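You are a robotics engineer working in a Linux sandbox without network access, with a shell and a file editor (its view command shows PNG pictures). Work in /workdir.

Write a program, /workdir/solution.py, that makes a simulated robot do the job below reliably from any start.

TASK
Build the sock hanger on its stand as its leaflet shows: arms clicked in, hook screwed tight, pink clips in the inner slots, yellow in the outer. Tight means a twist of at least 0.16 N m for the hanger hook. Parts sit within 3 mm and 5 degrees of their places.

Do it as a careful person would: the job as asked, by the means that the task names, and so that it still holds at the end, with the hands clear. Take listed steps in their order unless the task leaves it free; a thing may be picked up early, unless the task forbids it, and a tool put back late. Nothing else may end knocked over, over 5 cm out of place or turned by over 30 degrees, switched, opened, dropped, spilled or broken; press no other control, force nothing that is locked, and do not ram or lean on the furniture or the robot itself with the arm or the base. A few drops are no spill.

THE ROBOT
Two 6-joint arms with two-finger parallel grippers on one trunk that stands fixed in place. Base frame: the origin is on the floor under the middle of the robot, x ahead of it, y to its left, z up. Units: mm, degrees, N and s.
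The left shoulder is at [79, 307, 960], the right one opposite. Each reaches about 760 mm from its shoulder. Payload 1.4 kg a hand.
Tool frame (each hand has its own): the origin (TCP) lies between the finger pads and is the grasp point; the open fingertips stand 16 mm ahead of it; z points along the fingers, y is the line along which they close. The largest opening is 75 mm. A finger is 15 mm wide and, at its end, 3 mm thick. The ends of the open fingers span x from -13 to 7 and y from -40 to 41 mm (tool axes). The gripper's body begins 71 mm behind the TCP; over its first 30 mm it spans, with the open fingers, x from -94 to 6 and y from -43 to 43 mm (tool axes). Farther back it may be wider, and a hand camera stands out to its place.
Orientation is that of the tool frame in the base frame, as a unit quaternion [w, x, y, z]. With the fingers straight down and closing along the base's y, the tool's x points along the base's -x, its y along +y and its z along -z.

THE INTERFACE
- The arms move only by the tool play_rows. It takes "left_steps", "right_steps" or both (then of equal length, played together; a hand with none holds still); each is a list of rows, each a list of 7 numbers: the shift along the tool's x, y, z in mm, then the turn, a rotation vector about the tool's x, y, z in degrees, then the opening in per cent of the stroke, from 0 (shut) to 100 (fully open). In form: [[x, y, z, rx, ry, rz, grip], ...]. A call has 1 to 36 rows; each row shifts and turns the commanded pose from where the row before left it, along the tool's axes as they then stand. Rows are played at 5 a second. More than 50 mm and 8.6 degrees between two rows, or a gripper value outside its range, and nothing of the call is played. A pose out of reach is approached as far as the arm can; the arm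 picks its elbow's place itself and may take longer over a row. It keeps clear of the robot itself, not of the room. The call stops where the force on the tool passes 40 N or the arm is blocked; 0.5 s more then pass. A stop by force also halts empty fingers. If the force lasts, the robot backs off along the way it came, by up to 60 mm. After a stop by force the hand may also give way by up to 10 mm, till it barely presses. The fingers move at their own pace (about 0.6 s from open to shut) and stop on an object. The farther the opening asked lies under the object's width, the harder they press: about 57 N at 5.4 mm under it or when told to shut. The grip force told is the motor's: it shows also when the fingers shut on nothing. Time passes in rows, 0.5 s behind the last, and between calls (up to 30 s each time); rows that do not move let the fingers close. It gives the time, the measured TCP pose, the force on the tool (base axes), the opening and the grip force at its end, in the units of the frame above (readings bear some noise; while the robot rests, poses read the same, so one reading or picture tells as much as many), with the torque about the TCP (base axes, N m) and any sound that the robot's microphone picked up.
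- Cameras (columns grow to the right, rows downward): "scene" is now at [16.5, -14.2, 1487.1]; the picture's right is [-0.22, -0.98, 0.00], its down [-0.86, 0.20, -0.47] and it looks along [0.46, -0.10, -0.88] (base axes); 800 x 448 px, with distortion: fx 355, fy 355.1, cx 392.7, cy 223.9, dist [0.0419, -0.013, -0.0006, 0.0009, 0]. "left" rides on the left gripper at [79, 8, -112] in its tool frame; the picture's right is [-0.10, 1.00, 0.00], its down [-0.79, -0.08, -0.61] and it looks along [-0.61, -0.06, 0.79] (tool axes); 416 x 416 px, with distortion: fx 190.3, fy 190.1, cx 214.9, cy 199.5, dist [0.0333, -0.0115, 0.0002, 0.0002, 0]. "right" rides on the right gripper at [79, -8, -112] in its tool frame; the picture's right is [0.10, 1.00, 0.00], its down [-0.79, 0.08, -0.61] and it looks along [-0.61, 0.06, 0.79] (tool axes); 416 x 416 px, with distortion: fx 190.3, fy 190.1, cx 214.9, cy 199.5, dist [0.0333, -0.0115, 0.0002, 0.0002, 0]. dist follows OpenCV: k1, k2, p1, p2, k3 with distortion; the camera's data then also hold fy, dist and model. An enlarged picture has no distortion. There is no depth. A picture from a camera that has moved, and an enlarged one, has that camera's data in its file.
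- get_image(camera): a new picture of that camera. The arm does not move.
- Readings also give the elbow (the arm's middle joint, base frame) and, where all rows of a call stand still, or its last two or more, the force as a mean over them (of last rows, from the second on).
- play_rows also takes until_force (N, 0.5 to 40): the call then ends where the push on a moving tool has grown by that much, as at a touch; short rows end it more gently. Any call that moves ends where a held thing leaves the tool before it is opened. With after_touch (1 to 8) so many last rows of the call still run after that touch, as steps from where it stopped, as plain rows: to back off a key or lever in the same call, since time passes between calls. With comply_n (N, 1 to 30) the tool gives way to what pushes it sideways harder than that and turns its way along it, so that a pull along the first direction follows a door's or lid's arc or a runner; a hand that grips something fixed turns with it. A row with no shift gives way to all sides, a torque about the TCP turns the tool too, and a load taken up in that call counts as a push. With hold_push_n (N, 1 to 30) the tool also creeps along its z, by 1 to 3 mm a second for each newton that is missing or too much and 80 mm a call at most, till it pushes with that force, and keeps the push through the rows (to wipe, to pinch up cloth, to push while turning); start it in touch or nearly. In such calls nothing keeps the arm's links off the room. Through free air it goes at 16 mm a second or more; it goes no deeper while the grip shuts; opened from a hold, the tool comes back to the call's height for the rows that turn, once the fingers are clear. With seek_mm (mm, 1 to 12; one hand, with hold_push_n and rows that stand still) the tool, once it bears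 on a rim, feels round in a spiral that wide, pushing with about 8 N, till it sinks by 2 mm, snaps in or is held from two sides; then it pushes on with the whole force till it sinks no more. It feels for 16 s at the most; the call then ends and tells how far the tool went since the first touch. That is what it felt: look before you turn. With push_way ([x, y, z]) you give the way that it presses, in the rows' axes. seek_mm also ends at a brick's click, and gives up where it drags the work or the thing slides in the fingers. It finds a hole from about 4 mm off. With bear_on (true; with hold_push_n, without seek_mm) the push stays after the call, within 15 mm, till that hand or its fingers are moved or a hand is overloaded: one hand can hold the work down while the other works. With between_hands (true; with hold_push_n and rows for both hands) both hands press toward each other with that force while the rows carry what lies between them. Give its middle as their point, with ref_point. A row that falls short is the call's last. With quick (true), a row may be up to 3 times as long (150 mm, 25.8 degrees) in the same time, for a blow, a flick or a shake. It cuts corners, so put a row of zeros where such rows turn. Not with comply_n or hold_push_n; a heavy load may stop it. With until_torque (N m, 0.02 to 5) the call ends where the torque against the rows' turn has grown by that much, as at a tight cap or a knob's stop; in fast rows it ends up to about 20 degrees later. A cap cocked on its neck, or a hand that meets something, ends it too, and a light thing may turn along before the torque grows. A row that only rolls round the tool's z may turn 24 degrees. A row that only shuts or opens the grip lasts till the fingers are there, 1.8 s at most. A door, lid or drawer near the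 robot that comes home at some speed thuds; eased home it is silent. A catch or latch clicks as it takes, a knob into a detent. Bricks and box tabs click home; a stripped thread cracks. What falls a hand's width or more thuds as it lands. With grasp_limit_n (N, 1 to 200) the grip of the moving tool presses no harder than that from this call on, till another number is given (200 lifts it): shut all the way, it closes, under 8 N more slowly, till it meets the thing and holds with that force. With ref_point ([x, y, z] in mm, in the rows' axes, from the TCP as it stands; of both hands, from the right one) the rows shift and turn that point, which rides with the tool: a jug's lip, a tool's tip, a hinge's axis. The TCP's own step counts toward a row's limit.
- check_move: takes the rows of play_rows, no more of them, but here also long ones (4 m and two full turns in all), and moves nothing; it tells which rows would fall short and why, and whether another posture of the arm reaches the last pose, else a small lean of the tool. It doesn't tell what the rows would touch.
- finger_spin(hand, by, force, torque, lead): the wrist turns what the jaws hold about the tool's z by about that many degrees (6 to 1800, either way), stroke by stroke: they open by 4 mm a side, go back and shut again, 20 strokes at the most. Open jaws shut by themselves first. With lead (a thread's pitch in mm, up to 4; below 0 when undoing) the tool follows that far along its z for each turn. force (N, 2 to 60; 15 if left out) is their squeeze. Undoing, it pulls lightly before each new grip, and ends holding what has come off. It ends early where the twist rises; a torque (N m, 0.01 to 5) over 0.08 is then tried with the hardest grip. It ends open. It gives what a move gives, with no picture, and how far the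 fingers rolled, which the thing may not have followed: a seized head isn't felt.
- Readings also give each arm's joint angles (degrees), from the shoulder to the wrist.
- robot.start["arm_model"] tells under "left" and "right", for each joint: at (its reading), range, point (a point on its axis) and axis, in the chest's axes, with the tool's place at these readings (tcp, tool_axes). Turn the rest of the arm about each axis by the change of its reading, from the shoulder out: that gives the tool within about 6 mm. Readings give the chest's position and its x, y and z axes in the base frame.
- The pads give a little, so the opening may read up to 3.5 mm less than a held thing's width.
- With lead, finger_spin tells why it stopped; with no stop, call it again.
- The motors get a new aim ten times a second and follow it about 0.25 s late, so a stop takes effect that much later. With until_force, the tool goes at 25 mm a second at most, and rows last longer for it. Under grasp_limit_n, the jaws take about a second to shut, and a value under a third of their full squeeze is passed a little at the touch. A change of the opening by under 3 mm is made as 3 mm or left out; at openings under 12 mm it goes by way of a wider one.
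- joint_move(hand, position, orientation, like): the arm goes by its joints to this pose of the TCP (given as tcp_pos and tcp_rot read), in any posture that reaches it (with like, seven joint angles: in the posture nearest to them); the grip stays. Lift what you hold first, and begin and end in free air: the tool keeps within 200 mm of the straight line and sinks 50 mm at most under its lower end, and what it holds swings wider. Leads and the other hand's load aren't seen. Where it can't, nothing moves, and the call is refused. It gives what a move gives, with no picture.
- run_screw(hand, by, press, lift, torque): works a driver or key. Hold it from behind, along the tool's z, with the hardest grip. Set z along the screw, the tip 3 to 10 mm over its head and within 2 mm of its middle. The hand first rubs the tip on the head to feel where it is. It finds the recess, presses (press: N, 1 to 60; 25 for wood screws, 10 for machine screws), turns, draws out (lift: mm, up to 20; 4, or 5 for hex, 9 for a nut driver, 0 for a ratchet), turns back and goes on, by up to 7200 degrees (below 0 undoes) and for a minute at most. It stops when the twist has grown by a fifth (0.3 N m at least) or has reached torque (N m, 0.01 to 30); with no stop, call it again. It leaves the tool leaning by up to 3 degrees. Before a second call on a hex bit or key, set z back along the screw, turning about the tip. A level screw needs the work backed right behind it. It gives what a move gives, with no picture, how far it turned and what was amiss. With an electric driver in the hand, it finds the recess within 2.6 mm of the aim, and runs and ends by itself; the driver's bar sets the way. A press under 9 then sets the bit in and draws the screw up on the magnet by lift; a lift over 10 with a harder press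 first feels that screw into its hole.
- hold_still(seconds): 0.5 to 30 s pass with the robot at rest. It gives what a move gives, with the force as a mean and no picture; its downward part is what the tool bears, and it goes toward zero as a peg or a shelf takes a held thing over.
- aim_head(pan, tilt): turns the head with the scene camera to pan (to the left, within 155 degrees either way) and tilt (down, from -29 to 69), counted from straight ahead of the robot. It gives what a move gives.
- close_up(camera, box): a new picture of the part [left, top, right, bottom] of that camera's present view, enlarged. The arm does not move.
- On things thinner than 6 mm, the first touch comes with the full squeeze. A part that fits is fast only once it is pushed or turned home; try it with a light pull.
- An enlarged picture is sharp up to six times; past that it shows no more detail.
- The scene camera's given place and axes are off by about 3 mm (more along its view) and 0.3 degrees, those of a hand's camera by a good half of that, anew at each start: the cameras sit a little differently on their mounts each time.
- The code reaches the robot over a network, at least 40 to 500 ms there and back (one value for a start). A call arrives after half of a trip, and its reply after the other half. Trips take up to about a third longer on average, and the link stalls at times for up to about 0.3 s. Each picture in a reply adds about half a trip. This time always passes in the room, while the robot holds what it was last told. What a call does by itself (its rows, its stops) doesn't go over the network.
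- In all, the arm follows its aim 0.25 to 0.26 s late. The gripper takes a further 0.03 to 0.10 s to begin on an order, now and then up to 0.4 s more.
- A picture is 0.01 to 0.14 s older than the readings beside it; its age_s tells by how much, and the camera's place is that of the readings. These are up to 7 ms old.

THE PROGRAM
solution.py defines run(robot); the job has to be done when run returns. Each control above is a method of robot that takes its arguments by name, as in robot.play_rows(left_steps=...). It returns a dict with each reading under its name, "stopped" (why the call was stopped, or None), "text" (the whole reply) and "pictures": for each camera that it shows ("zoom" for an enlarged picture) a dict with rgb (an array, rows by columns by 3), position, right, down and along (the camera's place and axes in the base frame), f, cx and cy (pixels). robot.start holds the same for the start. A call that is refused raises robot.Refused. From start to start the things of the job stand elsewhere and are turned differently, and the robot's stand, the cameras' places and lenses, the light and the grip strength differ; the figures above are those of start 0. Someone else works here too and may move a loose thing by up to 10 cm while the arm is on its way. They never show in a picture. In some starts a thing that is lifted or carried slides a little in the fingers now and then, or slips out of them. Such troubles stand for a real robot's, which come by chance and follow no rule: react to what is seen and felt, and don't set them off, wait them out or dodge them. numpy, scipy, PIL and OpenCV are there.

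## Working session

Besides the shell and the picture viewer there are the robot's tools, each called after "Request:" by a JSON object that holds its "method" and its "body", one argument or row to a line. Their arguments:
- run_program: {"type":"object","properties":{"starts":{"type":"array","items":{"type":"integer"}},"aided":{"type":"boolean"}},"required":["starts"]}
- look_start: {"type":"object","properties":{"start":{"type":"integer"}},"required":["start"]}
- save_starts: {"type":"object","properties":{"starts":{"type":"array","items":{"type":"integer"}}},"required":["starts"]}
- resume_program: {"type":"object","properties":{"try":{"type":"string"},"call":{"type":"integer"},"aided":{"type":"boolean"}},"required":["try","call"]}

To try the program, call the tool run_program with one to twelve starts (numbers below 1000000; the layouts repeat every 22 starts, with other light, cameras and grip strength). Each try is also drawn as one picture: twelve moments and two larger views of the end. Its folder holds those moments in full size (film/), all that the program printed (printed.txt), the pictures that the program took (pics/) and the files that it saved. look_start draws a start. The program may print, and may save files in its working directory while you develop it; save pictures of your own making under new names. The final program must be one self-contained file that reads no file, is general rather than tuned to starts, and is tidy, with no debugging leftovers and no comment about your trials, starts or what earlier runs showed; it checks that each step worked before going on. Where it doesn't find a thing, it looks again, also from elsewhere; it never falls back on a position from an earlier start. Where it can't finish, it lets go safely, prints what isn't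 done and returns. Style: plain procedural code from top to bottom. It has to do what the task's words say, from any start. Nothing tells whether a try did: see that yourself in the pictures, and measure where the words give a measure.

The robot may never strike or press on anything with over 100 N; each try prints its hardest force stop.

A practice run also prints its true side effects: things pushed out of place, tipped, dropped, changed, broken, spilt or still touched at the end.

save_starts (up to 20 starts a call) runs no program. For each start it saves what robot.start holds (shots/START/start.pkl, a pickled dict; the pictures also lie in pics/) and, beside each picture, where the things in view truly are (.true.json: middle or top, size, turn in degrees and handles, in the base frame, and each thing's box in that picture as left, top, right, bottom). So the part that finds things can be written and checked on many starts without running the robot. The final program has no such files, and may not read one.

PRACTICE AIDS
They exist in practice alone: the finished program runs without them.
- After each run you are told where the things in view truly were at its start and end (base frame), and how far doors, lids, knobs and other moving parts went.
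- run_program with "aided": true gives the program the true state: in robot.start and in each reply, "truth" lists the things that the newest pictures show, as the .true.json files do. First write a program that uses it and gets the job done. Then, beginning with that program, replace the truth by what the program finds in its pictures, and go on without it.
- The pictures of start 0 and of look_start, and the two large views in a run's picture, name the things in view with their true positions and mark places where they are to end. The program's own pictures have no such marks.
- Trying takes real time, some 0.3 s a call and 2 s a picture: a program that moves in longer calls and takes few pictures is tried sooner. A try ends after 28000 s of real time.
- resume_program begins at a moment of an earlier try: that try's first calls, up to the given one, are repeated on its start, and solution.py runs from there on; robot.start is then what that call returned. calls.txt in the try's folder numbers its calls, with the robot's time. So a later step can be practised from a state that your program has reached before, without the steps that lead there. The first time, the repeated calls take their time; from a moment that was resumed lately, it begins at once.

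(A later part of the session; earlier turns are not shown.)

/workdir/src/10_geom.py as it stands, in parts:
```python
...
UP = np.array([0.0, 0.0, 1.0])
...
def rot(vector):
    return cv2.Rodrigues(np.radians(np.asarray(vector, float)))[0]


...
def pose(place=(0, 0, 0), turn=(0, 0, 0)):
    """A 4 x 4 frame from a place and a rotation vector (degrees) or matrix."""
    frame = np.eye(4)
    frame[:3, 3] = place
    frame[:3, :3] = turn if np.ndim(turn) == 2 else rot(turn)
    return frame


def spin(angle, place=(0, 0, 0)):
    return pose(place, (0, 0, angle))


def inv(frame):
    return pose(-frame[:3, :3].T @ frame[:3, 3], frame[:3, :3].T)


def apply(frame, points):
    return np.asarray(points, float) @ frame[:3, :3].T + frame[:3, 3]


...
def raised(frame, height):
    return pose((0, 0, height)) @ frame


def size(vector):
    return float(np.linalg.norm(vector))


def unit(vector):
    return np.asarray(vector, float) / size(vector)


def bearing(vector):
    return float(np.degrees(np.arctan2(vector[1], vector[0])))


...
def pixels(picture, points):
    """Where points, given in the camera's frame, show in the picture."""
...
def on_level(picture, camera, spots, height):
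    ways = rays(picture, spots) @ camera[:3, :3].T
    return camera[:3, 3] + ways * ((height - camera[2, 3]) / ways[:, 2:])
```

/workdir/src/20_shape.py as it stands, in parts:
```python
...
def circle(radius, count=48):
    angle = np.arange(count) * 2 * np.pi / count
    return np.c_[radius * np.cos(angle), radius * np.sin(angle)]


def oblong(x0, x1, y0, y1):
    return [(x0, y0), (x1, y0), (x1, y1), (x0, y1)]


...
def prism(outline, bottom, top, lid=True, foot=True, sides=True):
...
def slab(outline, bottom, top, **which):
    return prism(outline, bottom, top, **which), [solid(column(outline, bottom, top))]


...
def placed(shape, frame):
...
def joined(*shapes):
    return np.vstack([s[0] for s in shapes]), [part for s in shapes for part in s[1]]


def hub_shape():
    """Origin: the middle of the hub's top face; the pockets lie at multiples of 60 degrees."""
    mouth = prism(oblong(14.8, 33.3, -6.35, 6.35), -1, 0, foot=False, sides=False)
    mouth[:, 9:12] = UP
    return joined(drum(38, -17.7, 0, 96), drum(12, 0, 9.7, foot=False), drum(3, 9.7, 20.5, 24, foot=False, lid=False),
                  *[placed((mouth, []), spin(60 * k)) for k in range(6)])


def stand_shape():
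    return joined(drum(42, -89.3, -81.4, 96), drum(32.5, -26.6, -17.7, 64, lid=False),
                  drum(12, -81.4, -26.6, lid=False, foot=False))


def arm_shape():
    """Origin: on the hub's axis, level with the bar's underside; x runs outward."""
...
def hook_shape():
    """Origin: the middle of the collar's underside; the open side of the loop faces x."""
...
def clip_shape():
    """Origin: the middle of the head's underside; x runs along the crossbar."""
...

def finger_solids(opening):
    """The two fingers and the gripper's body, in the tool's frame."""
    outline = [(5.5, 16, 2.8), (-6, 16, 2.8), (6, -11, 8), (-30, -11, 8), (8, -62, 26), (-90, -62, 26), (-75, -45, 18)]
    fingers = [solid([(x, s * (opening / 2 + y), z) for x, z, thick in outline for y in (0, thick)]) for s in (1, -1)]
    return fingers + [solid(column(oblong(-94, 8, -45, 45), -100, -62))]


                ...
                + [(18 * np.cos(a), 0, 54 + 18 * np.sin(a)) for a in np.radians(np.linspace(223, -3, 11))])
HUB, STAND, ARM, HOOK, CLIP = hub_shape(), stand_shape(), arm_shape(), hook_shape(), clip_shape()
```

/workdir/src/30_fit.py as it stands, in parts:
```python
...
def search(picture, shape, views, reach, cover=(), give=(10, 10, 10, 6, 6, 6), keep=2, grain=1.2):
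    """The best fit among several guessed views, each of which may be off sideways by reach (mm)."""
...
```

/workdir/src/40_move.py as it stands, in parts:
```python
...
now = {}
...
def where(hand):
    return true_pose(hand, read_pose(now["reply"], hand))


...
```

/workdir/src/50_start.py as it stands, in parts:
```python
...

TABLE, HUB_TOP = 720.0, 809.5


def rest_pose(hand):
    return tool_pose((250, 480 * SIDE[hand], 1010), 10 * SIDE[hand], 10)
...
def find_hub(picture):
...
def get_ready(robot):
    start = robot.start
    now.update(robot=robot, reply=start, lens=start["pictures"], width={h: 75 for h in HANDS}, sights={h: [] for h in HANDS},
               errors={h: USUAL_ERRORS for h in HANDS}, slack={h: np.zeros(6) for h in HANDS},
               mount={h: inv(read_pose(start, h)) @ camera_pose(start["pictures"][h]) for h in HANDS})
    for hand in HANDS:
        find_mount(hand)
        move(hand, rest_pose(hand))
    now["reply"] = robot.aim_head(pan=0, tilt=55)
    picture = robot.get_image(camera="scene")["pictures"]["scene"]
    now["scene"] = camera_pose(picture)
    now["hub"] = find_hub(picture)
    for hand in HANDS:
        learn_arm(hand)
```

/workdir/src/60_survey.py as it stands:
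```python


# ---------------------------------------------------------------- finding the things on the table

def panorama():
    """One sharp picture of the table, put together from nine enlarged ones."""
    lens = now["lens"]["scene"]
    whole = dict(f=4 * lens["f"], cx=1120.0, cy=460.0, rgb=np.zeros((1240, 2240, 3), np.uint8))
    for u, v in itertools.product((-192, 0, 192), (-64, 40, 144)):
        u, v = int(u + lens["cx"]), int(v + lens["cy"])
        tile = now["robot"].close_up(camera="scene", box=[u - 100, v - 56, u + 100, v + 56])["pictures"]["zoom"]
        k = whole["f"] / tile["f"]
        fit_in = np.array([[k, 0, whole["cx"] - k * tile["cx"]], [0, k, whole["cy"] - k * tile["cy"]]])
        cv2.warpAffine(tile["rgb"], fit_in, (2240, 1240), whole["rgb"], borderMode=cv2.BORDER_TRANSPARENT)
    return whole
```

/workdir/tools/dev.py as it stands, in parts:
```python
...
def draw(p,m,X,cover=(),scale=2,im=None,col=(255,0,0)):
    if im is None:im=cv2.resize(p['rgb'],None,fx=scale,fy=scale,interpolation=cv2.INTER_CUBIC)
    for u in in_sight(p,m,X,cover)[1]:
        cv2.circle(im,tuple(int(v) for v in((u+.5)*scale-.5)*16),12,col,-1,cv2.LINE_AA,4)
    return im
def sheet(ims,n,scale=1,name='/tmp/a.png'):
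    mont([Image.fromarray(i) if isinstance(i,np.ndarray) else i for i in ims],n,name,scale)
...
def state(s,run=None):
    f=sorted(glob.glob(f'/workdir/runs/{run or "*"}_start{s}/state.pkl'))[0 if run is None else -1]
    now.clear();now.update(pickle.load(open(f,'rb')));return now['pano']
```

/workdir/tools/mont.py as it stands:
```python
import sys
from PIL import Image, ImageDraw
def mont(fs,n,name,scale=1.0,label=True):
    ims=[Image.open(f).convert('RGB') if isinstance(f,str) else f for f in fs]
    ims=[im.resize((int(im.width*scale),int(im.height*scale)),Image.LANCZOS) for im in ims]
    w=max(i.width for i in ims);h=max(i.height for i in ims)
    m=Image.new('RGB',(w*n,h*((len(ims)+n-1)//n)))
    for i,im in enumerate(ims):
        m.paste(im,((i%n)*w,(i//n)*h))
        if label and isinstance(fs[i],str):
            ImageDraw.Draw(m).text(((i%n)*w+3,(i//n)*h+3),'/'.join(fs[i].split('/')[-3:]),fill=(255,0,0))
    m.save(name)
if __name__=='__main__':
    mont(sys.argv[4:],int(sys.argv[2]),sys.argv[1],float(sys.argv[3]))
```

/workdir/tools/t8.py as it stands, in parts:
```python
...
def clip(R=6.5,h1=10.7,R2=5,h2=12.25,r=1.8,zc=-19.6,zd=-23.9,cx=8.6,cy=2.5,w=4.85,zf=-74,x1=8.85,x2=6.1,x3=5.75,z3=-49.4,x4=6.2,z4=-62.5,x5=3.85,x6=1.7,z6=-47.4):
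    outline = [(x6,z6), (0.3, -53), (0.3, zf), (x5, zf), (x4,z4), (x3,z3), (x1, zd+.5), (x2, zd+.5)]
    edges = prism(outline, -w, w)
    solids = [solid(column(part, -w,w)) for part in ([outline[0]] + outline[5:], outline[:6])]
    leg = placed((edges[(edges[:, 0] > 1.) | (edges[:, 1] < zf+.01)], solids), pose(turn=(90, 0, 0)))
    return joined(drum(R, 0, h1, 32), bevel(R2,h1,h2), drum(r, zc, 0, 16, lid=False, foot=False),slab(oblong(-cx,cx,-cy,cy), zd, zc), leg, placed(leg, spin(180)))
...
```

View /tmp/a.png

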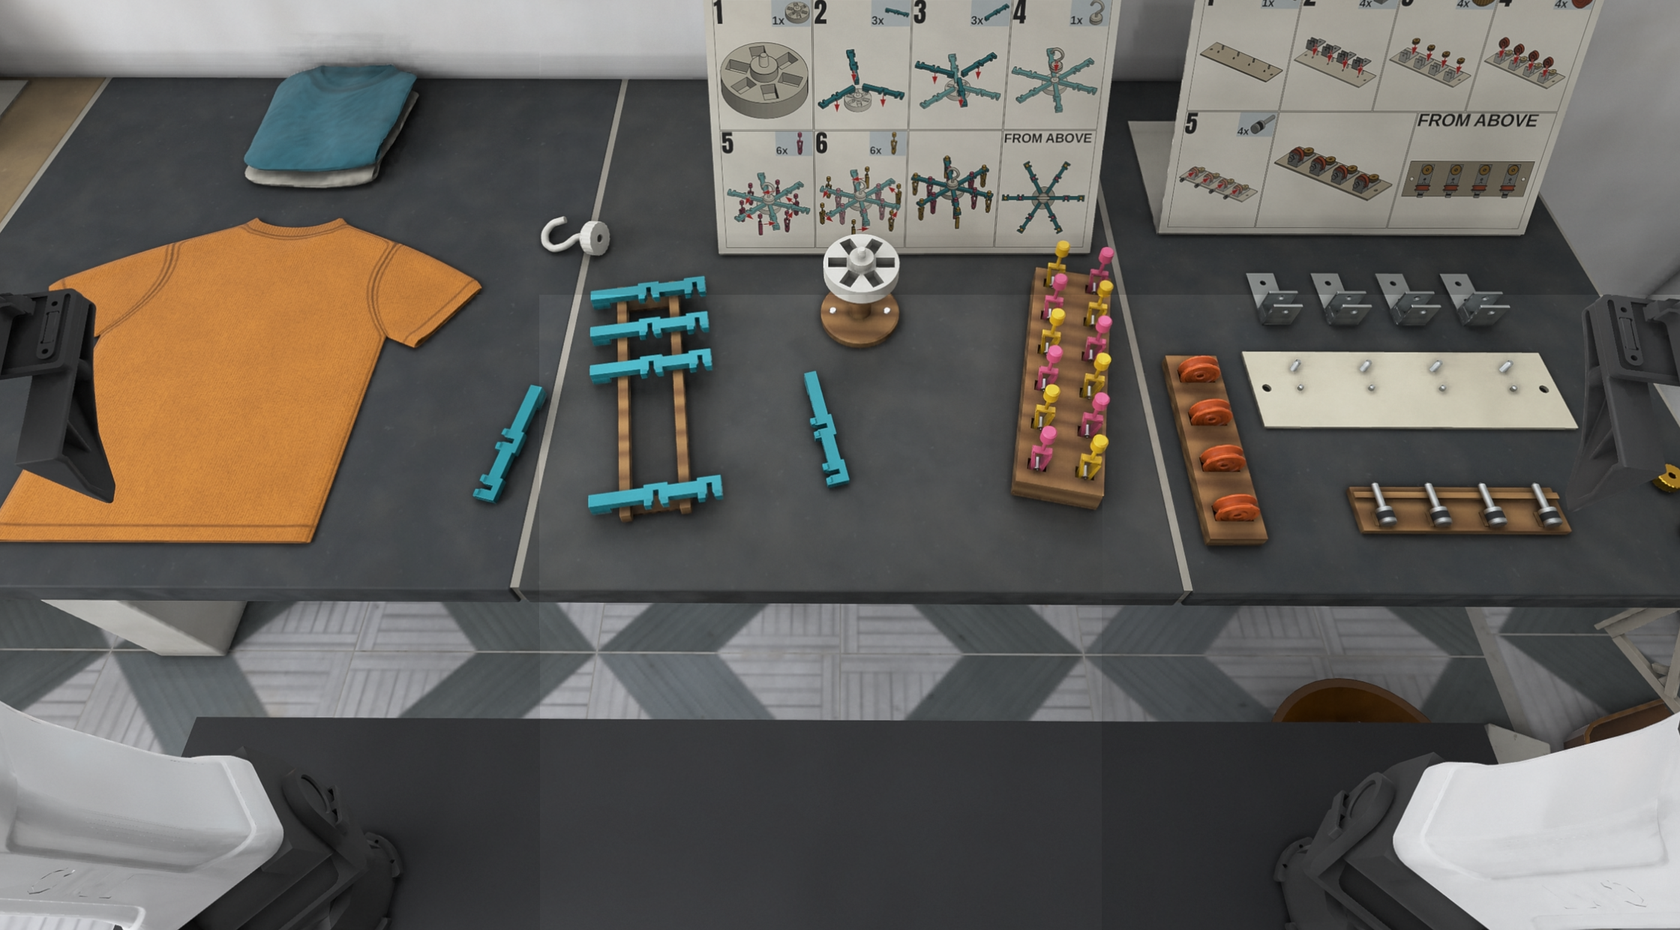

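```bash
cd /workdir; python3 - <<'E'
s=open('src/20_shape.py').read()
s=s.replace('''def finger_solids(opening):''','''def block_shape():
    """Origin: the middle of the underside; the holes stand in two rows along y."""
    mouth = prism(oblong(-8.65, 8.65, -5.8, 5.8), 29, 30, foot=False, sides=False)
    mouth[:, 9:12] = UP
    return joined(slab(oblong(-40, 40, -130, 130), 0, 30), *[placed((mouth, []), pose((*hole[:2, 3], 0))) for hole in HOLES])


def depth_in(points, solids):
    """How far each point is outside of the solids; inside it is below zero."""
    return np.min([(points @ planes[:, :3].T + planes[:, 3]).max(1) for planes in solids], axis=0)


def cloud(shape, gap):
    """Points spread through a shape's bulk."""
    corners = shape[0][:, :3]
    grid = np.stack(np.meshgrid(*[np.linspace(a + 0.2, b - 0.2, int((b - a) / gap) + 2)
                                  for a, b in zip(corners.min(0), corners.max(0))]), -1).reshape(-1, 3)
    return grid[depth_in(grid, shape[1]) < 0]


def finger_solids(opening):''')
s=s.replace('''HUB, STAND, ARM, HOOK, CLIP = hub_shape(), stand_shape(), arm_shape(), hook_shape(), clip_shape()''','''HOLES = [pose((x, y, 80.5)) for x in (-22, 22) for y in range(-110, 111, 44)]
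HUB, STAND, ARM, HOOK, CLIP, BLOCK = hub_shape(), stand_shape(), arm_shape(), hook_shape(), clip_shape(), block_shape()''')
open('src/20_shape.py','w').write(s)
E
cat >> src/60_survey.py <<'E'


def ramp(value, low, high):
    return np.clip((value - low) / (high - low), 0, 1)


def tints(rgb):
    """For each colour of the kit, how plainly each pixel has it."""
    hue, rich, bright = cv2.split(cv2.cvtColor(cv2.GaussianBlur(rgb.astype(np.float32) / now["white"], (0, 0), 0.8), cv2.COLOR_RGB2HSV))
    plain = ramp(rich * bright, 0.07, 0.14) * ramp(rich, 0.25, 0.4)
    return dict(arm=plain * ramp(abs(hue - 186), 30, 18), pink=plain * ramp(abs(hue - 332), 28, 18),
                yellow=plain * ramp(abs(hue - 50), 13, 9), wood=plain * ramp(abs(hue - 25), 20, 14),
                hook=ramp(bright, 0.5, 0.7) * ramp(rich, 0.3, 0.2), dark=ramp(bright, 0.55, 0.45) * (1 - plain))


def shrunk(picture, times):
    return dict(f=picture["f"] / times, cx=(picture["cx"] + 0.5) / times - 0.5, cy=(picture["cy"] + 0.5) / times - 0.5,
                rgb=cv2.resize(picture["rgb"], None, fx=1 / times, fy=1 / times, interpolation=cv2.INTER_AREA))


def cropped(picture, points, margin):
    spots = pixels(picture, apply(inv(now["scene"]), points))
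    (u0, v0), (u1, v1) = np.maximum(spots.min(0) - margin, 0).astype(int), (spots.max(0) + margin).astype(int)
    return dict(f=picture["f"], cx=picture["cx"] - u0, cy=picture["cy"] - v0, rgb=picture["rgb"][v0:v1, u0:u1])


def stamp(picture, points, grow=0):
    """Marks where points of the base frame show in a scene picture."""
    mark = np.zeros(picture["rgb"].shape[:2], np.float32)
    u, v = np.round(pixels(picture, apply(inv(now["scene"]), points))).astype(int).T
    mark[v.clip(0, mark.shape[0] - 1), u.clip(0, mark.shape[1] - 1)] = 1
    return cv2.dilate(mark, np.ones((2 * grow + 1,) * 2))


def best_matches(small, tint, spot, bulk, rests, reach, step):
    """Lays a thing's outline, at each rest and turn, over the colour near a spot; the best come first."""
    matches, to_camera = [], inv(now["scene"])
    n = reach + int(np.ptp(bulk, axis=0).max() / 2) + 8
    u0, v0 = np.array(spot, int)
    patch = np.pad(tint, n)[v0:v0 + 2 * n + 1, u0:u0 + 2 * n + 1]
    for k, rest in enumerate(rests):
        points = apply(rest, bulk)
        level = TABLE + points[:, 2].mean()
        here = on_level(small, now["scene"], [spot], level)[0]
        for yaw in range(0, 360, step):
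            ground = spin(yaw, (*here[:2], TABLE))
            spots = np.round(pixels(small, apply(to_camera @ ground, points))).astype(int)
            corner = spots.min(0) - 4
            inside = np.zeros(np.ptp(spots, axis=0)[::-1] + 9, np.float32)
            inside[spots[:, 1] - corner[1], spots[:, 0] - corner[0]] = 1
            around = cv2.dilate(inside, np.ones((7, 7))) - inside
            merit = cv2.matchTemplate(patch, inside / inside.sum() - around / around.sum(), cv2.TM_CCORR)
            middle = np.array([u0, v0]) - n - corner
            v, u = np.indices(merit.shape)
            merit[np.hypot(u + middle[0], v + middle[1]) > reach] = -1
            v, u = np.unravel_index(merit.argmax(), merit.shape)
            there = on_level(small, now["scene"], [spot + middle + (u, v)], level)[0]
            matches.append((merit.max(), k, pose(there - here) @ ground))
    return sorted(matches, key=lambda match: -match[0])
E
cat > tools/p4.py <<'E'
exec(open('/workdir/tools/dev.py').read())
ims=[]
for s in (2,4,6,7):
    P=state(s);v=pixels(P,apply(inv(now['scene']),now['hub'][:3,3]))[0].astype(int)
    now['white']=np.percentile(P['rgb'][v[1]-40:v[1]+40,v[0]-40:v[0]+40].reshape(-1,3),80,axis=0).astype(np.float32)
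    S=shrunk(P,3);T=tints(S['rgb'])
    im=sum(T[k][...,None]*np.array(c) for k,c in dict(arm=(0,255,255),pink=(255,0,255),yellow=(255,255,0),wood=(150,70,0),hook=(255,255,255),dark=(0,0,90)).items())
    ims.append(im.clip(0,255).astype(np.uint8))
sheet(ims,2,1)
E
python3 tools/p4.py
```

```text
(no output)
```

View /tmp/a.png

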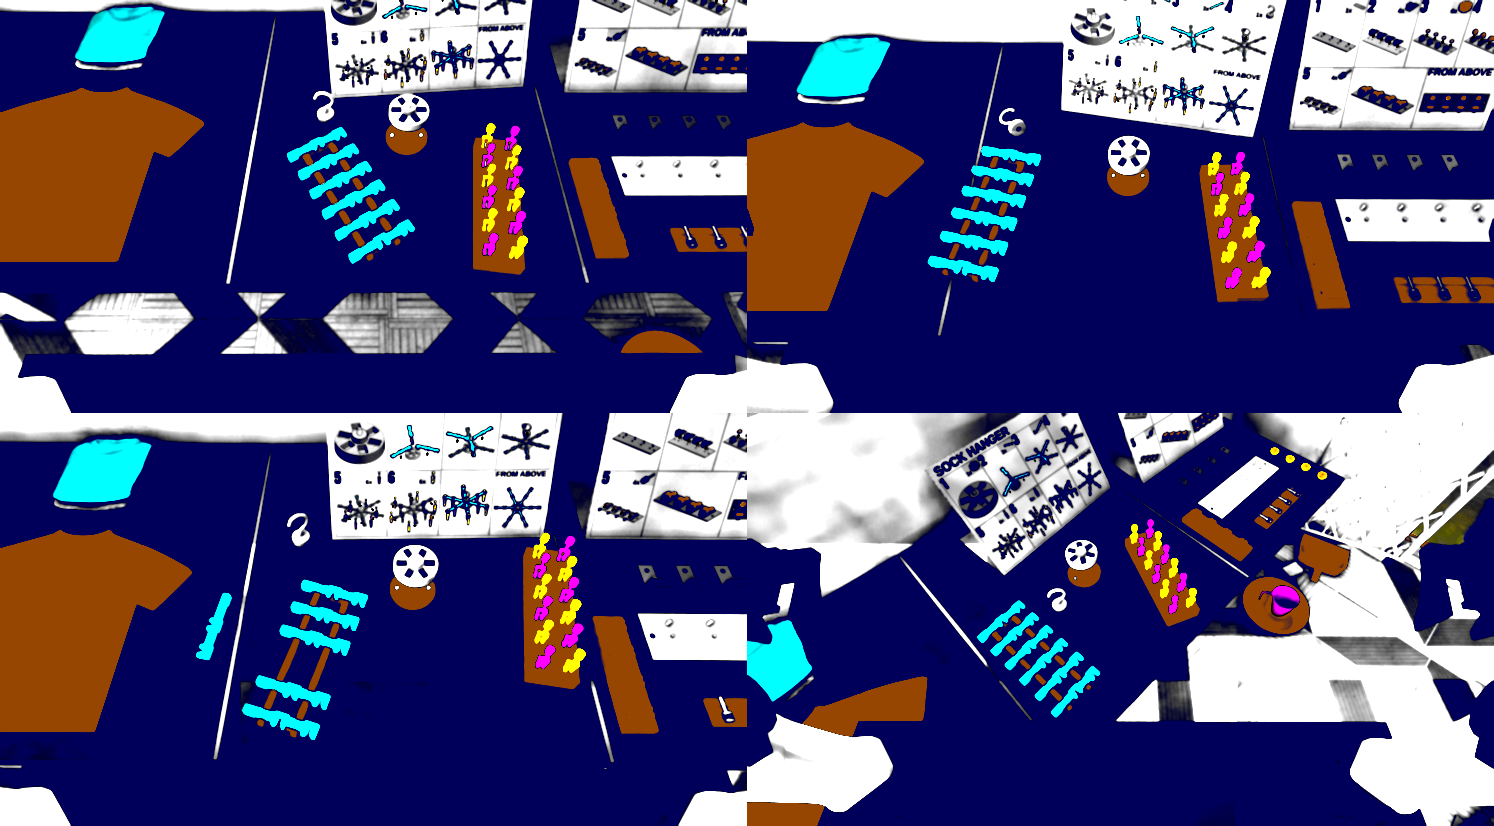

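```bash
cd /workdir; python3 - <<'E'
s=open('src/60_survey.py').read()
s=s.replace("cv2.GaussianBlur(rgb.astype(np.float32) / now[\"white\"], (0, 0), 0.8)","rgb.astype(np.float32) / now[\"white\"]")
s=s.replace("hook=ramp(bright, 0.5, 0.7)","hook=ramp(bright, 0.45, 0.65)")
open('src/60_survey.py','w').write(s)
E
cat > src/25_kit.py <<'E'


# ---------------------------------------------------------------- the parts of the kit

def resting(shape, *turns):
    """A shape's frames, over a spot of the table, when it lies there turned in these ways."""
    return [raised(pose(turn=turn), -(shape[0][:, :3] @ rot(turn)[2]).min())
            @ pose(-(shape[0][:, :3].min(0) + shape[0][:, :3].max(0)) / 2 * (rot(turn)[2] < 0.9) * 0) for turn in turns]
E
cat > tools/p5.py <<'E'
exec(open('/workdir/tools/dev.py').read())
def rest_of(shape,turn,mid):
    R=rot(turn) if np.ndim(turn)==1 else turn
    F=pose(turn=R)@pose(-np.array(mid));return raised(F,-apply(F,shape[0][:,:3])[:,2].min())
rests=[rest_of(HOOK,t,(0,0,22)) for t in((0,0,0),(104,0,0),(-104,0,0))];bulk=cloud(HOOK,1.5)
ims=[]
for s in range(11):
    P=state(s);v=pixels(P,apply(inv(now['scene']),now['hub'][:3,3]))[0].astype(int)
    now['white']=np.percentile(P['rgb'][v[1]-40:v[1]+40,v[0]-40:v[0]+40].reshape(-1,3),80,axis=0).astype(np.float32)
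    S=shrunk(P,3);T=tints(S['rgb'])['hook']
    g={0:(610,85),1:(330,395),2:(680,100),3:(630,130),4:(640,240),5:(690,270),6:(640,160),7:(460,150),8:(530,240),9:(670,140),10:(710,-20)}[s]
    spot=pixels(S,apply(inv(now['scene']),(*g,735)))[0].round()
    t=time.time();M=best_matches(S,T,spot,bulk,rests,20,15)
    best=None
    for m,k,G in M[:4]:
        F=G@rests[k];C=cropped(P,apply(F,bulk),25);f=search(C,HOOK,[inv(now['scene'])@F@spin(a) for a in(0,-20,20)],3,give=(3,3,3,6,6,15))
        if best is None or f['share']>best[0]['share']:best=f,C,m,k,F
    f,C,m,k,F=best;W=now['scene']@f['view']
    print(s,k,round(m,2),round(f['share'],2),f['count'],W[:3,3],'up in hook',W[2,:3],'pitch %.1f roll %.1f'%(np.degrees(np.arcsin(W[2,2])),bearing(W[2,:2])),'low',apply(W,bulk)[:,2].min().round(1),round(time.time()-t,2))
    ims.append(draw(C,HOOK,f['view'],scale=2))
sheet(ims,6,1)
E
rm src/25_kit.py; python3 tools/p5.py
```

```text
0 2 0.67 0.92 363 [617.42 105.34 743.22] up in hook [ 0.29 -0.94 -0.19] pitch -11.2 roll -72.7 low 722.6 0.21
1 2 0.54 0.97 325 [316.31 410.03 745.89] up in hook [ 0.29 -0.94 -0.2 ] pitch -11.5 roll -72.8 low 725.2 0.21
2 0 0.71 0.83 386 [661.28  97.74 720.15] up in hook [-0.    0.03  1.  ] pitch 88.5 roll 97.2 low 719.9 0.22
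3 2 0.67 0.89 363 [621.87 171.75 741.76] up in hook [ 0.28 -0.94 -0.21] pitch -12.1 roll -73.5 low 720.7 0.22
4 2 0.59 0.96 294 [616.31 215.83 739.66] up in hook [ 0.29 -0.94 -0.17] pitch -9.5 roll -72.8 low 719.3 0.21
5 2 0.58 0.97 333 [699.56 271.2  740.18] up in hook [ 0.29 -0.94 -0.17] pitch -9.8 roll -72.9 low 719.7 0.19
6 0 0.74 0.87 391 [633.76 144.41 720.2 ] up in hook [0.01 0.02 1.  ] pitch 89.0 roll 65.7 low 720.1 0.22
7 0 0.71 0.84 393 [451.22 145.59 718.73] up in hook [-0.    0.02  1.  ] pitch 88.9 roll 92.3 low 718.6 0.26
8 2 0.66 0.94 379 [527.51 261.57 742.75] up in hook [ 0.28 -0.94 -0.2 ] pitch -11.6 roll -73.3 low 722.1 0.22
9 0 0.7 0.89 387 [670.52 129.63 720.64] up in hook [0.01 0.03 1.  ] pitch 88.4 roll 66.7 low 720.3 0.24
10 2 0.43 0.96 287 [696.93 -23.39 738.75] up in hook [ 0.29 -0.94 -0.17] pitch -9.9 roll -73.1 low 718.3 0.27
```

```bash
cd /workdir; cat > src/25_kit.py <<'E'


# ---------------------------------------------------------------- the parts of the kit
# rests: a part's frames over a spot of the table, for each way in which it can lie there.

TABLE, HUB_TOP = 720.0, 809.5


def resting(shape, middle, up, height=0):
    up = unit(up)
    axis = np.cross(up, UP) if abs(up[2]) < 0.9999 else (1, 0, 0)
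    frame = pose(turn=unit(axis) * np.degrees(np.arccos(up[2]))) @ pose(-np.array(middle))
    return raised(frame, height - apply(frame, shape[0][:, :3])[:, 2].min())


def part(shape, middle, ups):
    return dict(shape=shape, bulk=cloud(shape, 1.5), points=cloud(shape, 3.5), middle=np.array(middle, float),
                rests=[resting(shape, middle, up[:3], *up[3:]) for up in ups])


KIT = dict(arm=part(ARM, (75, 0, 0), [(0, 0, 1, 7.2), (-0.098, 0, 1), (0, 0, -1), (0, 1, 0), (0, -1, 0)]),
           hook=part(HOOK, (0, 0, 10), [(0, 0, 1), (0.29, -0.94, -0.19), (0.29, 0.94, -0.19)]),
           pink=part(CLIP, (0, 0, -30), [(0, 1, -0.02), (1, 0, -0.07)]),
           block=part(BLOCK, (0, 0, 0), [(0, 0, 1)]))
KIT["yellow"] = KIT["pink"]
E
python3 - <<'E'
s=open('src/50_start.py').read()
s=s.replace('TABLE, HUB_TOP = 720.0, 809.5\n\n\n','')
s=s.replace('''    now["hub"] = find_hub(picture)
''','''    now["hub"] = find_hub(picture)
    u, v = pixels(picture, inv(now["scene"])[:3] @ now["hub"][:, 3])[0].astype(int)
    now["white"] = np.percentile(picture["rgb"][v - 10:v + 11, u - 10:u + 11], 85, axis=(0, 1)).astype(np.float32)
''')
open('src/50_start.py','w').write(s)
E
cat >> src/60_survey.py <<'E'


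def disc(radius):
    return cv2.getStructuringElement(cv2.MORPH_ELLIPSE, (2 * radius + 1,) * 2)


def find_lying(picture, small, tint, kind, wanted):
    """The frames of up to so many things of a kind that lie about, wherever its colour shows."""
    shape, bulk, rests = KIT[kind]["shape"], KIT[kind]["bulk"], KIT[kind]["rests"]
    blur, reach, step = dict(arm=(4, 32, 8), hook=(5, 14, 15), block=(16, 45, 5)).get(kind, (3, 22, 10))
    seeds, found, misses = cv2.GaussianBlur(tint, (0, 0), blur), [], 0
    while len(found) < wanted and misses < 8 and seeds.max() > 0.35:
        spot = np.array(np.unravel_index(seeds.argmax(), seeds.shape)[::-1])
        matches, fits = best_matches(small, tint, spot, bulk[::8] if kind == "block" else bulk, rests, reach, step), []
        for merit, k, ground in matches[:8]:
            if merit > max(0.3, matches[0][0] - 0.12):
                view, placed_shape = inv(now["scene"]) @ ground, placed(shape, rests[k])
                fit = search(cropped(picture, apply(ground, placed_shape[0][:, :3]), 30), placed_shape,
                             [view @ spin(step * d) for d in (0, -0.4, 0.4)], 4, give=(5, 5, 0.01, 0.7, 0.7, 5), keep=1)
                fits.append((fit["share"] + 0.3 * merit, fit["share"], now["scene"] @ fit["view"] @ rests[k], merit, k))
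        _, share, frame, *info = max(fits, key=lambda fit: fit[0]) if fits else (0, 0, None)
        print(kind, spot, round(share, 2), info, [(f[4], round(f[1], 2)) for f in fits])
        if share > 0.55:
            found.append(frame)
            tint = tint * (1 - stamp(small, apply(frame, bulk), 2))
            seeds = np.minimum(seeds, cv2.GaussianBlur(tint, (0, 0), blur))
        else:
            misses += 1
            cv2.circle(seeds, tuple(map(int, spot)), reach // 2 + 6, 0, -1)
    return found


def find_standing(small, tint, block, unseen):
    """Which clips stand in which holes of the block: the choice that best explains the colours."""
    bulk = KIT["pink"]["bulk"]
    frames = sorted((block @ hole for hole in HOLES), key=lambda f: -size(f[:3, 3] - now["scene"][:3, 3]))
    marks = np.array([stamp(small, apply(f, bulk[bulk[:, 2] > -50])) > 0 for f in frames])
    area = marks.any(0) & (unseen == 0)
    seen, marks = np.c_[tint["pink"][area], tint["yellow"][area]], marks[:, area]
    looks, kinds = {None: (0, 0), "pink": (1, 0), "yellow": (0, 1)}, [None] * len(frames)

    def misfit(choice):
        drawn = np.zeros_like(seen)
        for mark, kind in zip(marks, choice):
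            drawn[mark & bool(kind)] = looks[kind]
        return ((drawn - seen) ** 2).sum()

    for i in list(range(len(frames)))[::-1] * 3:
        kinds[i] = min(looks, key=lambda kind: misfit(kinds[:i] + [kind] + kinds[i + 1:]))
    return [dict(kind=kind, frame=frame, site="hole") for kind, frame in zip(kinds, frames) if kind]


def find_leaflet(small, white, places):
    """Where the leaflet shows, and points on its face: it is the large white patch nearest to the hub."""
    large = cv2.morphologyEx(cv2.morphologyEx((white > 0.5).astype(np.uint8), cv2.MORPH_CLOSE, disc(5)), cv2.MORPH_OPEN, disc(14))
    away = np.linalg.norm(places - now["hub"][:3, 3], axis=2)
    labels = cv2.connectedComponents(large * (away < 450))[1]
    if not labels.any():
        return large * 0, np.zeros((0, 3))
    patch = labels == labels.flat[np.where(labels > 0, away, np.inf).argmin()]
    hull = cv2.convexHull(cv2.findNonZero(patch.astype(np.uint8)))[:, 0]
    corners, wall = places[hull[:, 1], hull[:, 0]], []
    for a, b in zip(corners, np.roll(corners, -1, 0)):
        back = np.cross(b - a, UP) / max(size(b - a), 1e-6)
        if size(b - a) > 60 and back @ unit((a + b) / 2 - now["hub"][:3, 3]) > 0.3:
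            wall += [p + (0.3 * back + UP) * h for p in np.linspace(a, b, int(size(b - a) / 12)) for h in range(0, 260, 12)]
    return cv2.fillConvexPoly(large * 0, hull, 1), np.array(wall).reshape(-1, 3)
E
cat > tools/p6.py <<'E'
exec(open('/workdir/tools/dev.py').read())
ims=[]
for s in map(int,sys.argv[1:]):
    P=state(s);v=pixels(P,apply(inv(now['scene']),now['hub'][:3,3]))[0].astype(int);t=time.time()
    now['white']=np.percentile(P['rgb'][v[1]-40:v[1]+40,v[0]-40:v[0]+40].reshape(-1,3),85,axis=0).astype(np.float32)
    S=shrunk(P,3);T=tints(S['rgb']);h,w=S['rgb'].shape[:2]
    places=on_level(S,now['scene'],np.indices((w,h)).T.reshape(-1,2),TABLE).reshape(h,w,3)
    hubm=stamp(S,apply(now['hub'],cloud(joined(HUB,STAND),1.5)),3)
    leaf,wall=find_leaflet(S,T['hook']*(1-hubm),places)
    area=(np.linalg.norm(places-now['hub'][:3,3],axis=2)<520)*(1-hubm)
    def small_only(t,r):return cv2.morphologyEx(t,cv2.MORPH_TOPHAT,disc(r))*area
    B=find_lying(P,S,small_only(T['wood']+T['pink']+T['yellow'],40).astype(np.float32),'block',1)
    A=find_lying(P,S,(small_only(T['arm'],12)*(1-leaf)).astype(np.float32),'arm',6)
    K=find_lying(P,S,(small_only(T['hook'],14)*(1-leaf)).astype(np.float32),'hook',1)
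    C=find_standing(S,T,B[0],hubm) if B else []
    print(s,round(time.time()-t,1),''.join(c['kind'][0] for c in C))
    im=P['rgb'].copy()
    for sh,Fs in((BLOCK,B),(ARM,A),(HOOK,K),(CLIP,[c['frame'] for c in C])):
        for F in Fs:draw(P,sh,inv(now['scene'])@F,scale=1,im=im)
    for u in pixels(P,apply(inv(now['scene']),wall)):cv2.circle(im,tuple(u.astype(int)),2,(0,0,255),-1)
    ims.append(im[100:1000,500:1700])
sheet(ims,2,.7)
E
python3 tools/p6.py 2 5 7 10
```

```text
block [497 218] 0.81 [np.float32(0.7414917), 0] [(0, 0.81), (0, 0.81), (0, 0.81)]
arm [401 229] 0.9 [np.float32(0.7521826), 0] [(1, 0.69), (0, 0.9), (2, 0.6), (0, 0.53), (1, 0.52), (2, 0.55), (0, 0.9), (4, 0.29)]
arm [364 220] 0.91 [np.float32(0.798285), 0] [(1, 0.7), (0, 0.91), (2, 0.58), (0, 0.52), (3, 0.36), (4, 0.29)]
arm [351 199] 0.9 [np.float32(0.80191815), 0] [(1, 0.69), (0, 0.9), (2, 0.6), (3, 0.32), (0, 0.53)]
arm [338 180] 0.92 [np.float32(0.7945877), 0] [(1, 0.7), (0, 0.92), (3, 0.37), (2, 0.65), (4, 0.35)]
arm [326 161] 0.93 [np.float32(0.8229022), 0] [(1, 0.72), (0, 0.93), (3, 0.38), (2, 0.63), (0, 0.54)]
arm [336 134] 0.93 [np.float32(0.79681695), 0] [(1, 0.72), (0, 0.93), (2, 0.63), (1, 0.51), (3, 0.35), (4, 0.34), (0, 0.94), (0, 0.54)]
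hook [580  79] 0.27 [np.float32(0.3169387), 2] [(2, 0.27), (1, 0.24), (1, 0.2)]
hook [311   0] 0.34 [np.float32(0.43764406), 2] [(1, 0.22), (1, 0.24), (2, 0.17), (2, 0.16), (0, 0.26), (2, 0.34), (1, 0.19), (1, 0.24)]
hook [629 167] 0.25 [np.float32(0.42590547), 2] [(2, 0.2), (1, 0.23), (0, 0.19), (0, 0.15), (1, 0.22), (0, 0.21), (0, 0.13), (2, 0.25)]
hook [632 182] 0.18 [np.float32(0.49925357), 1] [(1, 0.18), (0, 0.09), (1, 0.18), (0, 0.13), (1, 0.12), (0, 0.11), (0, 0.13), (0, 0.16)]
hook [593  81] 0.37 [np.float32(0.34742445), 1] [(0, 0.25), (0, 0.26), (0, 0.28), (2, 0.37), (1, 0.34), (2, 0.2), (1, 0.37), (1, 0.24)]
hook [324   1] 0.38 [np.float32(0.42185998), 2] [(1, 0.22), (1, 0.21), (0, 0.27), (2, 0.17), (2, 0.34), (0, 0.26), (2, 0.38), (2, 0.12)]
hook [258 302] 0.23 [np.float32(0.53985995), 0] [(0, 0.19), (0, 0.2), (0, 0.18), (0, 0.23), (0, 0.16), (1, 0.22), (0, 0.2), (0, 0.18)]
hook [517  16] 0.35 [np.float32(0.4301053), 1] [(2, 0.21), (2, 0.24), (2, 0.24), (1, 0.23), (1, 0.35), (1, 0.26), (1, 0.21)]
2 6.1 pyyppyyppyyp
block [472 181] 0.77 [np.float32(0.87520427), 0] [(0, 0.77)]
arm [227 196] 0.92 [np.float32(0.8554933), 1] [(0, 0.85), (1, 0.92), (2, 0.57), (4, 0.39), (1, 0.46), (3, 0.34), (2, 0.54), (4, 0.32)]
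arm [366 190] 0.92 [np.float32(0.8191228), 1] [(0, 0.82), (1, 0.92), (2, 0.52), (3, 0.44), (2, 0.6)]
arm [311 216] 0.9 [np.float32(0.8767291), 0] [(0, 0.9), (1, 0.81), (3, 0.4)]
arm [288 162] 0.92 [np.float32(0.89694303), 0] [(0, 0.92), (1, 0.86), (1, 0.55), (2, 0.59), (2, 0.62), (3, 0.52), (4, 0.44)]
arm [287 145] 0.92 [np.float32(0.8961488), 0] [(0, 0.92), (1, 0.85), (2, 0.61), (3, 0.49), (3, 0.41), (2, 0.62), (4, 0.46), (1, 0.48)]
arm [269 132] 0.92 [np.float32(0.8709495), 0] [(0, 0.92), (1, 0.83), (1, 0.55), (3, 0.51), (4, 0.5), (3, 0.56), (2, 0.62), (1, 0.83)]
hook [528  91] 0.24 [np.float32(0.33421016), 2] [(1, 0.21), (2, 0.17), (2, 0.17), (1, 0.23), (2, 0.24), (2, 0.15), (1, 0.18), (1, 0.23)]
hook [266 276] 0.2 [np.float32(0.5599284), 0] [(0, 0.18), (0, 0.2), (0, 0.2), (0, 0.18), (0, 0.18), (1, 0.2), (0, 0.19), (0, 0.18)]
hook [541  93] 0.35 [np.float32(0.34790713), 2] [(0, 0.24), (0, 0.26), (0, 0.26), (1, 0.22), (2, 0.19), (2, 0.35), (2, 0.26), (2, 0.22)]
hook [389  18] 0.24 [np.float32(0.42880854), 1] [(2, 0.06), (2, 0.09), (1, 0.2), (2, 0.07), (2, 0.09), (1, 0.1), (1, 0.24), (1, 0.15)]
hook [527  69] 0.36 [np.float32(0.44338894), 1] [(2, 0.29), (2, 0.18), (2, 0.26), (1, 0.36), (1, 0.21), (1, 0.24), (1, 0.31), (2, 0.17)]
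hook [367  18] 0.33 [np.float32(0.48928627), 2] [(2, 0.33), (1, 0.06), (1, 0.16), (2, 0.11), (1, 0.06), (2, 0.23), (1, 0.09), (2, 0.19)]
hook [403  19] 0.23 [np.float32(0.4510672), 2] [(2, 0.1), (1, 0.09), (2, 0.23), (2, 0.1), (2, 0.14), (2, 0.13), (1, 0.2), (1, 0.1)]
hook [416  20] 0.33 [np.float32(0.5023431), 1] [(1, 0.33), (2, 0.19), (2, 0.18), (1, 0.09), (2, 0.13), (1, 0.18), (2, 0.23), (1, 0.17)]
5 5.8 pyyppyyppyyp
block [418 169] 0.82 [np.float32(0.7473904), 0] [(0, 0.82), (0, 0.82), (0, 0.82), (0, 0.82)]
arm [343 262] 0.9 [np.float32(0.8267126), 0] [(0, 0.9), (1, 0.71), (1, 0.57), (2, 0.63), (0, 0.54), (2, 0.57), (3, 0.39)]
arm [309 265] 0.92 [np.float32(0.8598323), 0] [(1, 0.71), (0, 0.92), (2, 0.62), (2, 0.62)]
arm [279 235] 0.91 [np.float32(0.91623485), 0] [(0, 0.91), (1, 0.72), (3, 0.41)]
arm [279 235] 0.92 [np.float32(0.86719716), 0] [(1, 0.72), (0, 0.92), (3, 0.41), (4, 0.39), (2, 0.64), (2, 0.61)]
arm [265 222] 0.91 [np.float32(0.8675815), 0] [(1, 0.75), (0, 0.91), (2, 0.62), (1, 0.56), (3, 0.41), (2, 0.65), (4, 0.38), (4, 0.3)]
arm [268 195] 0.93 [np.float32(0.84637284), 0] [(0, 0.93), (1, 0.75), (3, 0.45), (1, 0.56), (2, 0.65), (4, 0.38), (2, 0.62), (4, 0.43)]
hook [473  89] 0.28 [np.float32(0.4246488), 2] [(1, 0.19), (2, 0.11), (0, 0.19), (2, 0.08), (2, 0.16), (2, 0.28), (0, 0.19), (0, 0.17)]
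hook [400  56] 0.39 [np.float32(0.4230321), 1] [(2, 0.29), (1, 0.24), (2, 0.21), (1, 0.22), (1, 0.26), (1, 0.39), (2, 0.17), (1, 0.35)]
hook [269  53] 0.24 [np.float32(0.49757236), 2] [(1, 0.17), (1, 0.13), (1, 0.09), (2, 0.24), (1, 0.2), (2, 0.18), (1, 0.22), (2, 0.17)]
hook [247  62] 0.17 [np.float32(0.4910832), 2] [(1, 0.15), (1, 0.15), (1, 0.12), (2, 0.17), (1, 0.16), (1, 0.1), (2, 0.17), (2, 0.16)]
hook [386 300] 0.26 [np.float32(0.44338843), 0] [(0, 0.24), (0, 0.24), (0, 0.22), (0, 0.26), (0, 0.23), (0, 0.24), (0, 0.2), (0, 0.25)]
hook [460  88] 0.19 [np.float32(0.45516056), 1] [(1, 0.19), (0, 0.18), (0, 0.19), (2, 0.16), (2, 0.16), (0, 0.2), (0, 0.17), (0, 0.17)]
hook [321  42] 0.39 [np.float32(0.44324827), 2] [(1, 0.25), (2, 0.25), (1, 0.29), (2, 0.31), (2, 0.19), (2, 0.31), (1, 0.21), (2, 0.39)]
hook [412  50] 0.4 [np.float32(0.42862377), 1] [(2, 0.29), (2, 0.37), (1, 0.24), (1, 0.25), (1, 0.35), (2, 0.29), (1, 0.4), (0, 0.28)]
7 5.9 pyyppyyppyyp
block [487 205] 0.84 [np.float32(0.70545506), 0] [(0, 0.84), (0, 0.83), (0, 0.37)]
arm [296 183] 0.91 [np.float32(0.8157371), 0] [(1, 0.82), (0, 0.91), (2, 0.6), (1, 0.52), (0, 0.9), (3, 0.37), (0, 0.52), (2, 0.54)]
arm [296 183] 0.9 [np.float32(0.77099824), 0] [(1, 0.82), (2, 0.6), (0, 0.9), (1, 0.52), (0, 0.9), (0, 0.49), (3, 0.41), (2, 0.55)]
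arm [312 164] 0.9 [np.float32(0.7731515), 0] [(1, 0.82), (2, 0.61), (1, 0.44), (0, 0.89), (0, 0.9), (0, 0.5), (3, 0.42), (2, 0.54)]
arm [312 164] 0.89 [np.float32(0.786982), 0] [(1, 0.82), (2, 0.6), (0, 0.89), (0, 0.5), (3, 0.42), (1, 0.52), (0, 0.89), (4, 0.4)]
arm [342 130] 0.91 [np.float32(0.7710769), 0] [(1, 0.82), (2, 0.62), (0, 0.9), (3, 0.37), (1, 0.44), (0, 0.48), (0, 0.91)]
arm [342 130] 0.9 [np.float32(0.7940098), 0] [(1, 0.82), (2, 0.62), (0, 0.9), (3, 0.37), (0, 0.48)]
hook [693 274] 0.39 [np.float32(0.37101525), 2] [(1, 0.3), (1, 0.26), (0, 0.14), (0, 0.16), (0, 0.16), (0, 0.17), (2, 0.39), (1, 0.29)]
hook [538  32] 0.26 [np.float32(0.46792242), 1] [(2, 0.1), (2, 0.21), (2, 0.15), (2, 0.12), (1, 0.24), (1, 0.26), (1, 0.18), (0, 0.06)]
hook [625  90] 0.39 [np.float32(0.43217403), 2] [(2, 0.27), (1, 0.34), (1, 0.33), (0, 0.27), (0, 0.17), (1, 0.26), (2, 0.39), (2, 0.23)]
hook [677 222] 0.38 [np.float32(0.42230487), 0] [(0, 0.28), (0, 0.23), (1, 0.21), (2, 0.18), (1, 0.18), (2, 0.19), (0, 0.38), (0, 0.36)]
hook [670 141] 0.45 [np.float32(0.39990586), 1] [(2, 0.28), (1, 0.2), (1, 0.45), (0, 0.25), (1, 0.19), (1, 0.19), (2, 0.27), (0, 0.21)]
hook [634 100] 0.41 [np.float32(0.41226572), 1] [(1, 0.37), (1, 0.2), (0, 0.19), (1, 0.41), (0, 0.16), (2, 0.32), (0, 0.23), (2, 0.31)]
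hook [527  25] 0.3 [np.float32(0.36395955), 2] [(2, 0.18), (1, 0.28), (2, 0.15), (2, 0.26), (2, 0.24), (1, 0.14), (2, 0.3), (1, 0.2)]
hook [685 211] 0.38 [np.float32(0.42267677), 0] [(0, 0.21), (0, 0.23), (1, 0.13), (0, 0.27), (2, 0.19), (0, 0.38), (2, 0.14), (0, 0.22)]
10 5.8 yppyyppyyppy
```

```bash
cd /workdir; python3 - <<'E'
s=open('src/60_survey.py').read()
s=s.replace('''def find_lying(picture, small, tint, kind, wanted):
    """The frames of up to so many things of a kind that lie about, wherever its colour shows."""
''','''def find_lying(picture, small, tint, area, kind, wanted):
    """The frames of up to so many things of a kind that lie in an area, wherever its colour stands out."""
''')
s=s.replace('''    seeds, found, misses = cv2.GaussianBlur(tint, (0, 0), blur), [], 0
    while len(found) < wanted and misses < 8 and seeds.max() > 0.35:
''','''    seeds, found, misses = standing_out(tint, blur) * area, [], 0
    while len(found) < wanted and misses < 15 and seeds.max() > 0.12:
''')
s=s.replace("seeds = np.minimum(seeds, cv2.GaussianBlur(tint, (0, 0), blur))","seeds = np.minimum(seeds, standing_out(tint, blur))")
s=s.replace('''def find_lying''','''def standing_out(tint, blur):
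    return cv2.GaussianBlur(tint, (0, 0), blur) - 1.3 * cv2.GaussianBlur(tint, (0, 0), 3 * blur)


def find_lying''')
s=s.replace("        print(kind, spot, round(share, 2), info, [(f[4], round(f[1], 2)) for f in fits])\n","        print(kind[0], round(float(seeds.max()),2), round(share, 2), info[1:],end='; ')\n")
open('src/60_survey.py','w').write(s)
s=open('tools/p6.py').read()
s=s.replace("small_only(T['wood']+T['pink']+T['yellow'],40).astype(np.float32)","T['wood']+T['pink']+T['yellow'],area").replace("(small_only(T['arm'],12)*(1-leaf)).astype(np.float32)","T['arm'],area*(1-leaf)").replace("(small_only(T['hook'],14)*(1-leaf)).astype(np.float32)","T['hook']*(1-hubm),area*(1-leaf)").replace("sheet(ims,2,.7)","sheet(ims,3,.45)")
open('tools/p6.py','w').write(s)
E
python3 tools/p6.py 0 1 2 3 4 5 6 7 8 9 10
```

```text
b 0.44 0.78 [0]; a 0.46 0.91 [0]; a 0.41 0.91 [0]; a 0.4 0.88 [1]; a 0.4 0.89 [1]; a 0.39 0.93 [0]; a 0.37 0.81 [1]; h 0.44 0.26 [1]; h 0.41 0.92 [1]; 0 3.7 pyyppyyppyyp
b 0.47 0.14 [0]; b 0.42 0.81 [0]; a 0.47 0.77 [1]; a 0.44 0.82 [0]; a 0.35 0.88 [0]; a 0.35 0.86 [0]; a 0.34 0.89 [0]; a 0.34 0.89 [0]; h 0.45 0.93 [1]; 1 4.6 pyyppyyppyyp
b 0.46 0.81 [0]; a 0.45 0.9 [0]; a 0.4 0.94 [0]; a 0.4 0.7 [1]; a 0.39 0.9 [0]; a 0.37 0.69 [1]; a 0.35 0.93 [0]; h 0.43 0.85 [0]; 2 3.2 pyyppyyppyyp
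b 0.43 0.6 [0]; a 0.47 0.95 [0]; a 0.46 0.91 [0]; a 0.44 0.95 [1]; a 0.43 0.91 [0]; a 0.43 0.91 [0]; a 0.43 0.94 [0]; h 0.42 0.36 [0]; h 0.42 0.25 [0]; h 0.41 0.88 [1]; 3 5.0 pyyppyyppy
b 0.43 0.57 [0]; a 0.45 0.92 [0]; a 0.41 0.93 [0]; a 0.4 0.91 [0]; a 0.38 0.92 [0]; a 0.35 0.94 [0]; a 0.33 0.93 [0]; h 0.39 0.96 [1]; 4 4.2 pyyppyyppy
b 0.41 0.77 [0]; a 0.47 0.93 [1]; a 0.45 0.92 [1]; a 0.44 0.9 [0]; a 0.34 0.92 [0]; a 0.3 0.92 [0]; a 0.3 0.92 [0]; h 0.42 0.22 [0]; h 0.36 0.23 [0]; h 0.35 0.24 [0]; h 0.34 0.25 [0]; h 0.32 0.98 [1]; 5 5.1 pyyppyyppyyp
b 0.44 0.53 [0]; b 0.38 0.8 [0]; a 0.47 0.88 [0]; a 0.46 0.9 [0]; a 0.46 0.93 [1]; a 0.45 0.91 [0]; a 0.42 0.89 [1]; a 0.39 0.9 [1]; h 0.47 0.87 [0]; 6 4.0 pyyppyyppyyp
b 0.47 0.27 [0]; b 0.42 0.82 [0]; a 0.38 0.9 [0]; a 0.35 0.93 [0]; a 0.35 0.93 [0]; a 0.33 0.92 [0]; a 0.32 0.91 [0]; a 0.29 0.92 [0]; h 0.46 0.86 [0]; 7 4.7 pyyppyyppyyp
b 0.44 0.76 [0]; a 0.39 0.9 [0]; a 0.33 0.94 [0]; a 0.33 0.91 [0]; a 0.33 0.93 [0]; a 0.31 0.91 [0]; a 0.29 0.93 [0]; h 0.34 0.93 [1]; 8 3.4 pyyppyyppyyp
b 0.43 0.58 [0]; a 0.4 0.92 [0]; a 0.34 0.9 [0]; a 0.33 0.92 [0]; a 0.33 0.93 [0]; a 0.32 0.94 [0]; a 0.29 0.9 [0]; h 0.44 0.88 [0]; 9 3.7 pyyppyyppy
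b 0.47 0 []; b 0.46 0.83 [0]; a 0.44 0.91 [0]; a 0.4 0.91 [0]; a 0.4 0.9 [0]; a 0.38 0.9 [0]; a 0.36 0.91 [0]; a 0.33 0.9 [0]; h 0.44 0.21 [0]; h 0.35 0.19 [0]; h 0.29 0.96 [1]; 10 5.5 yppyyppyyppy
```

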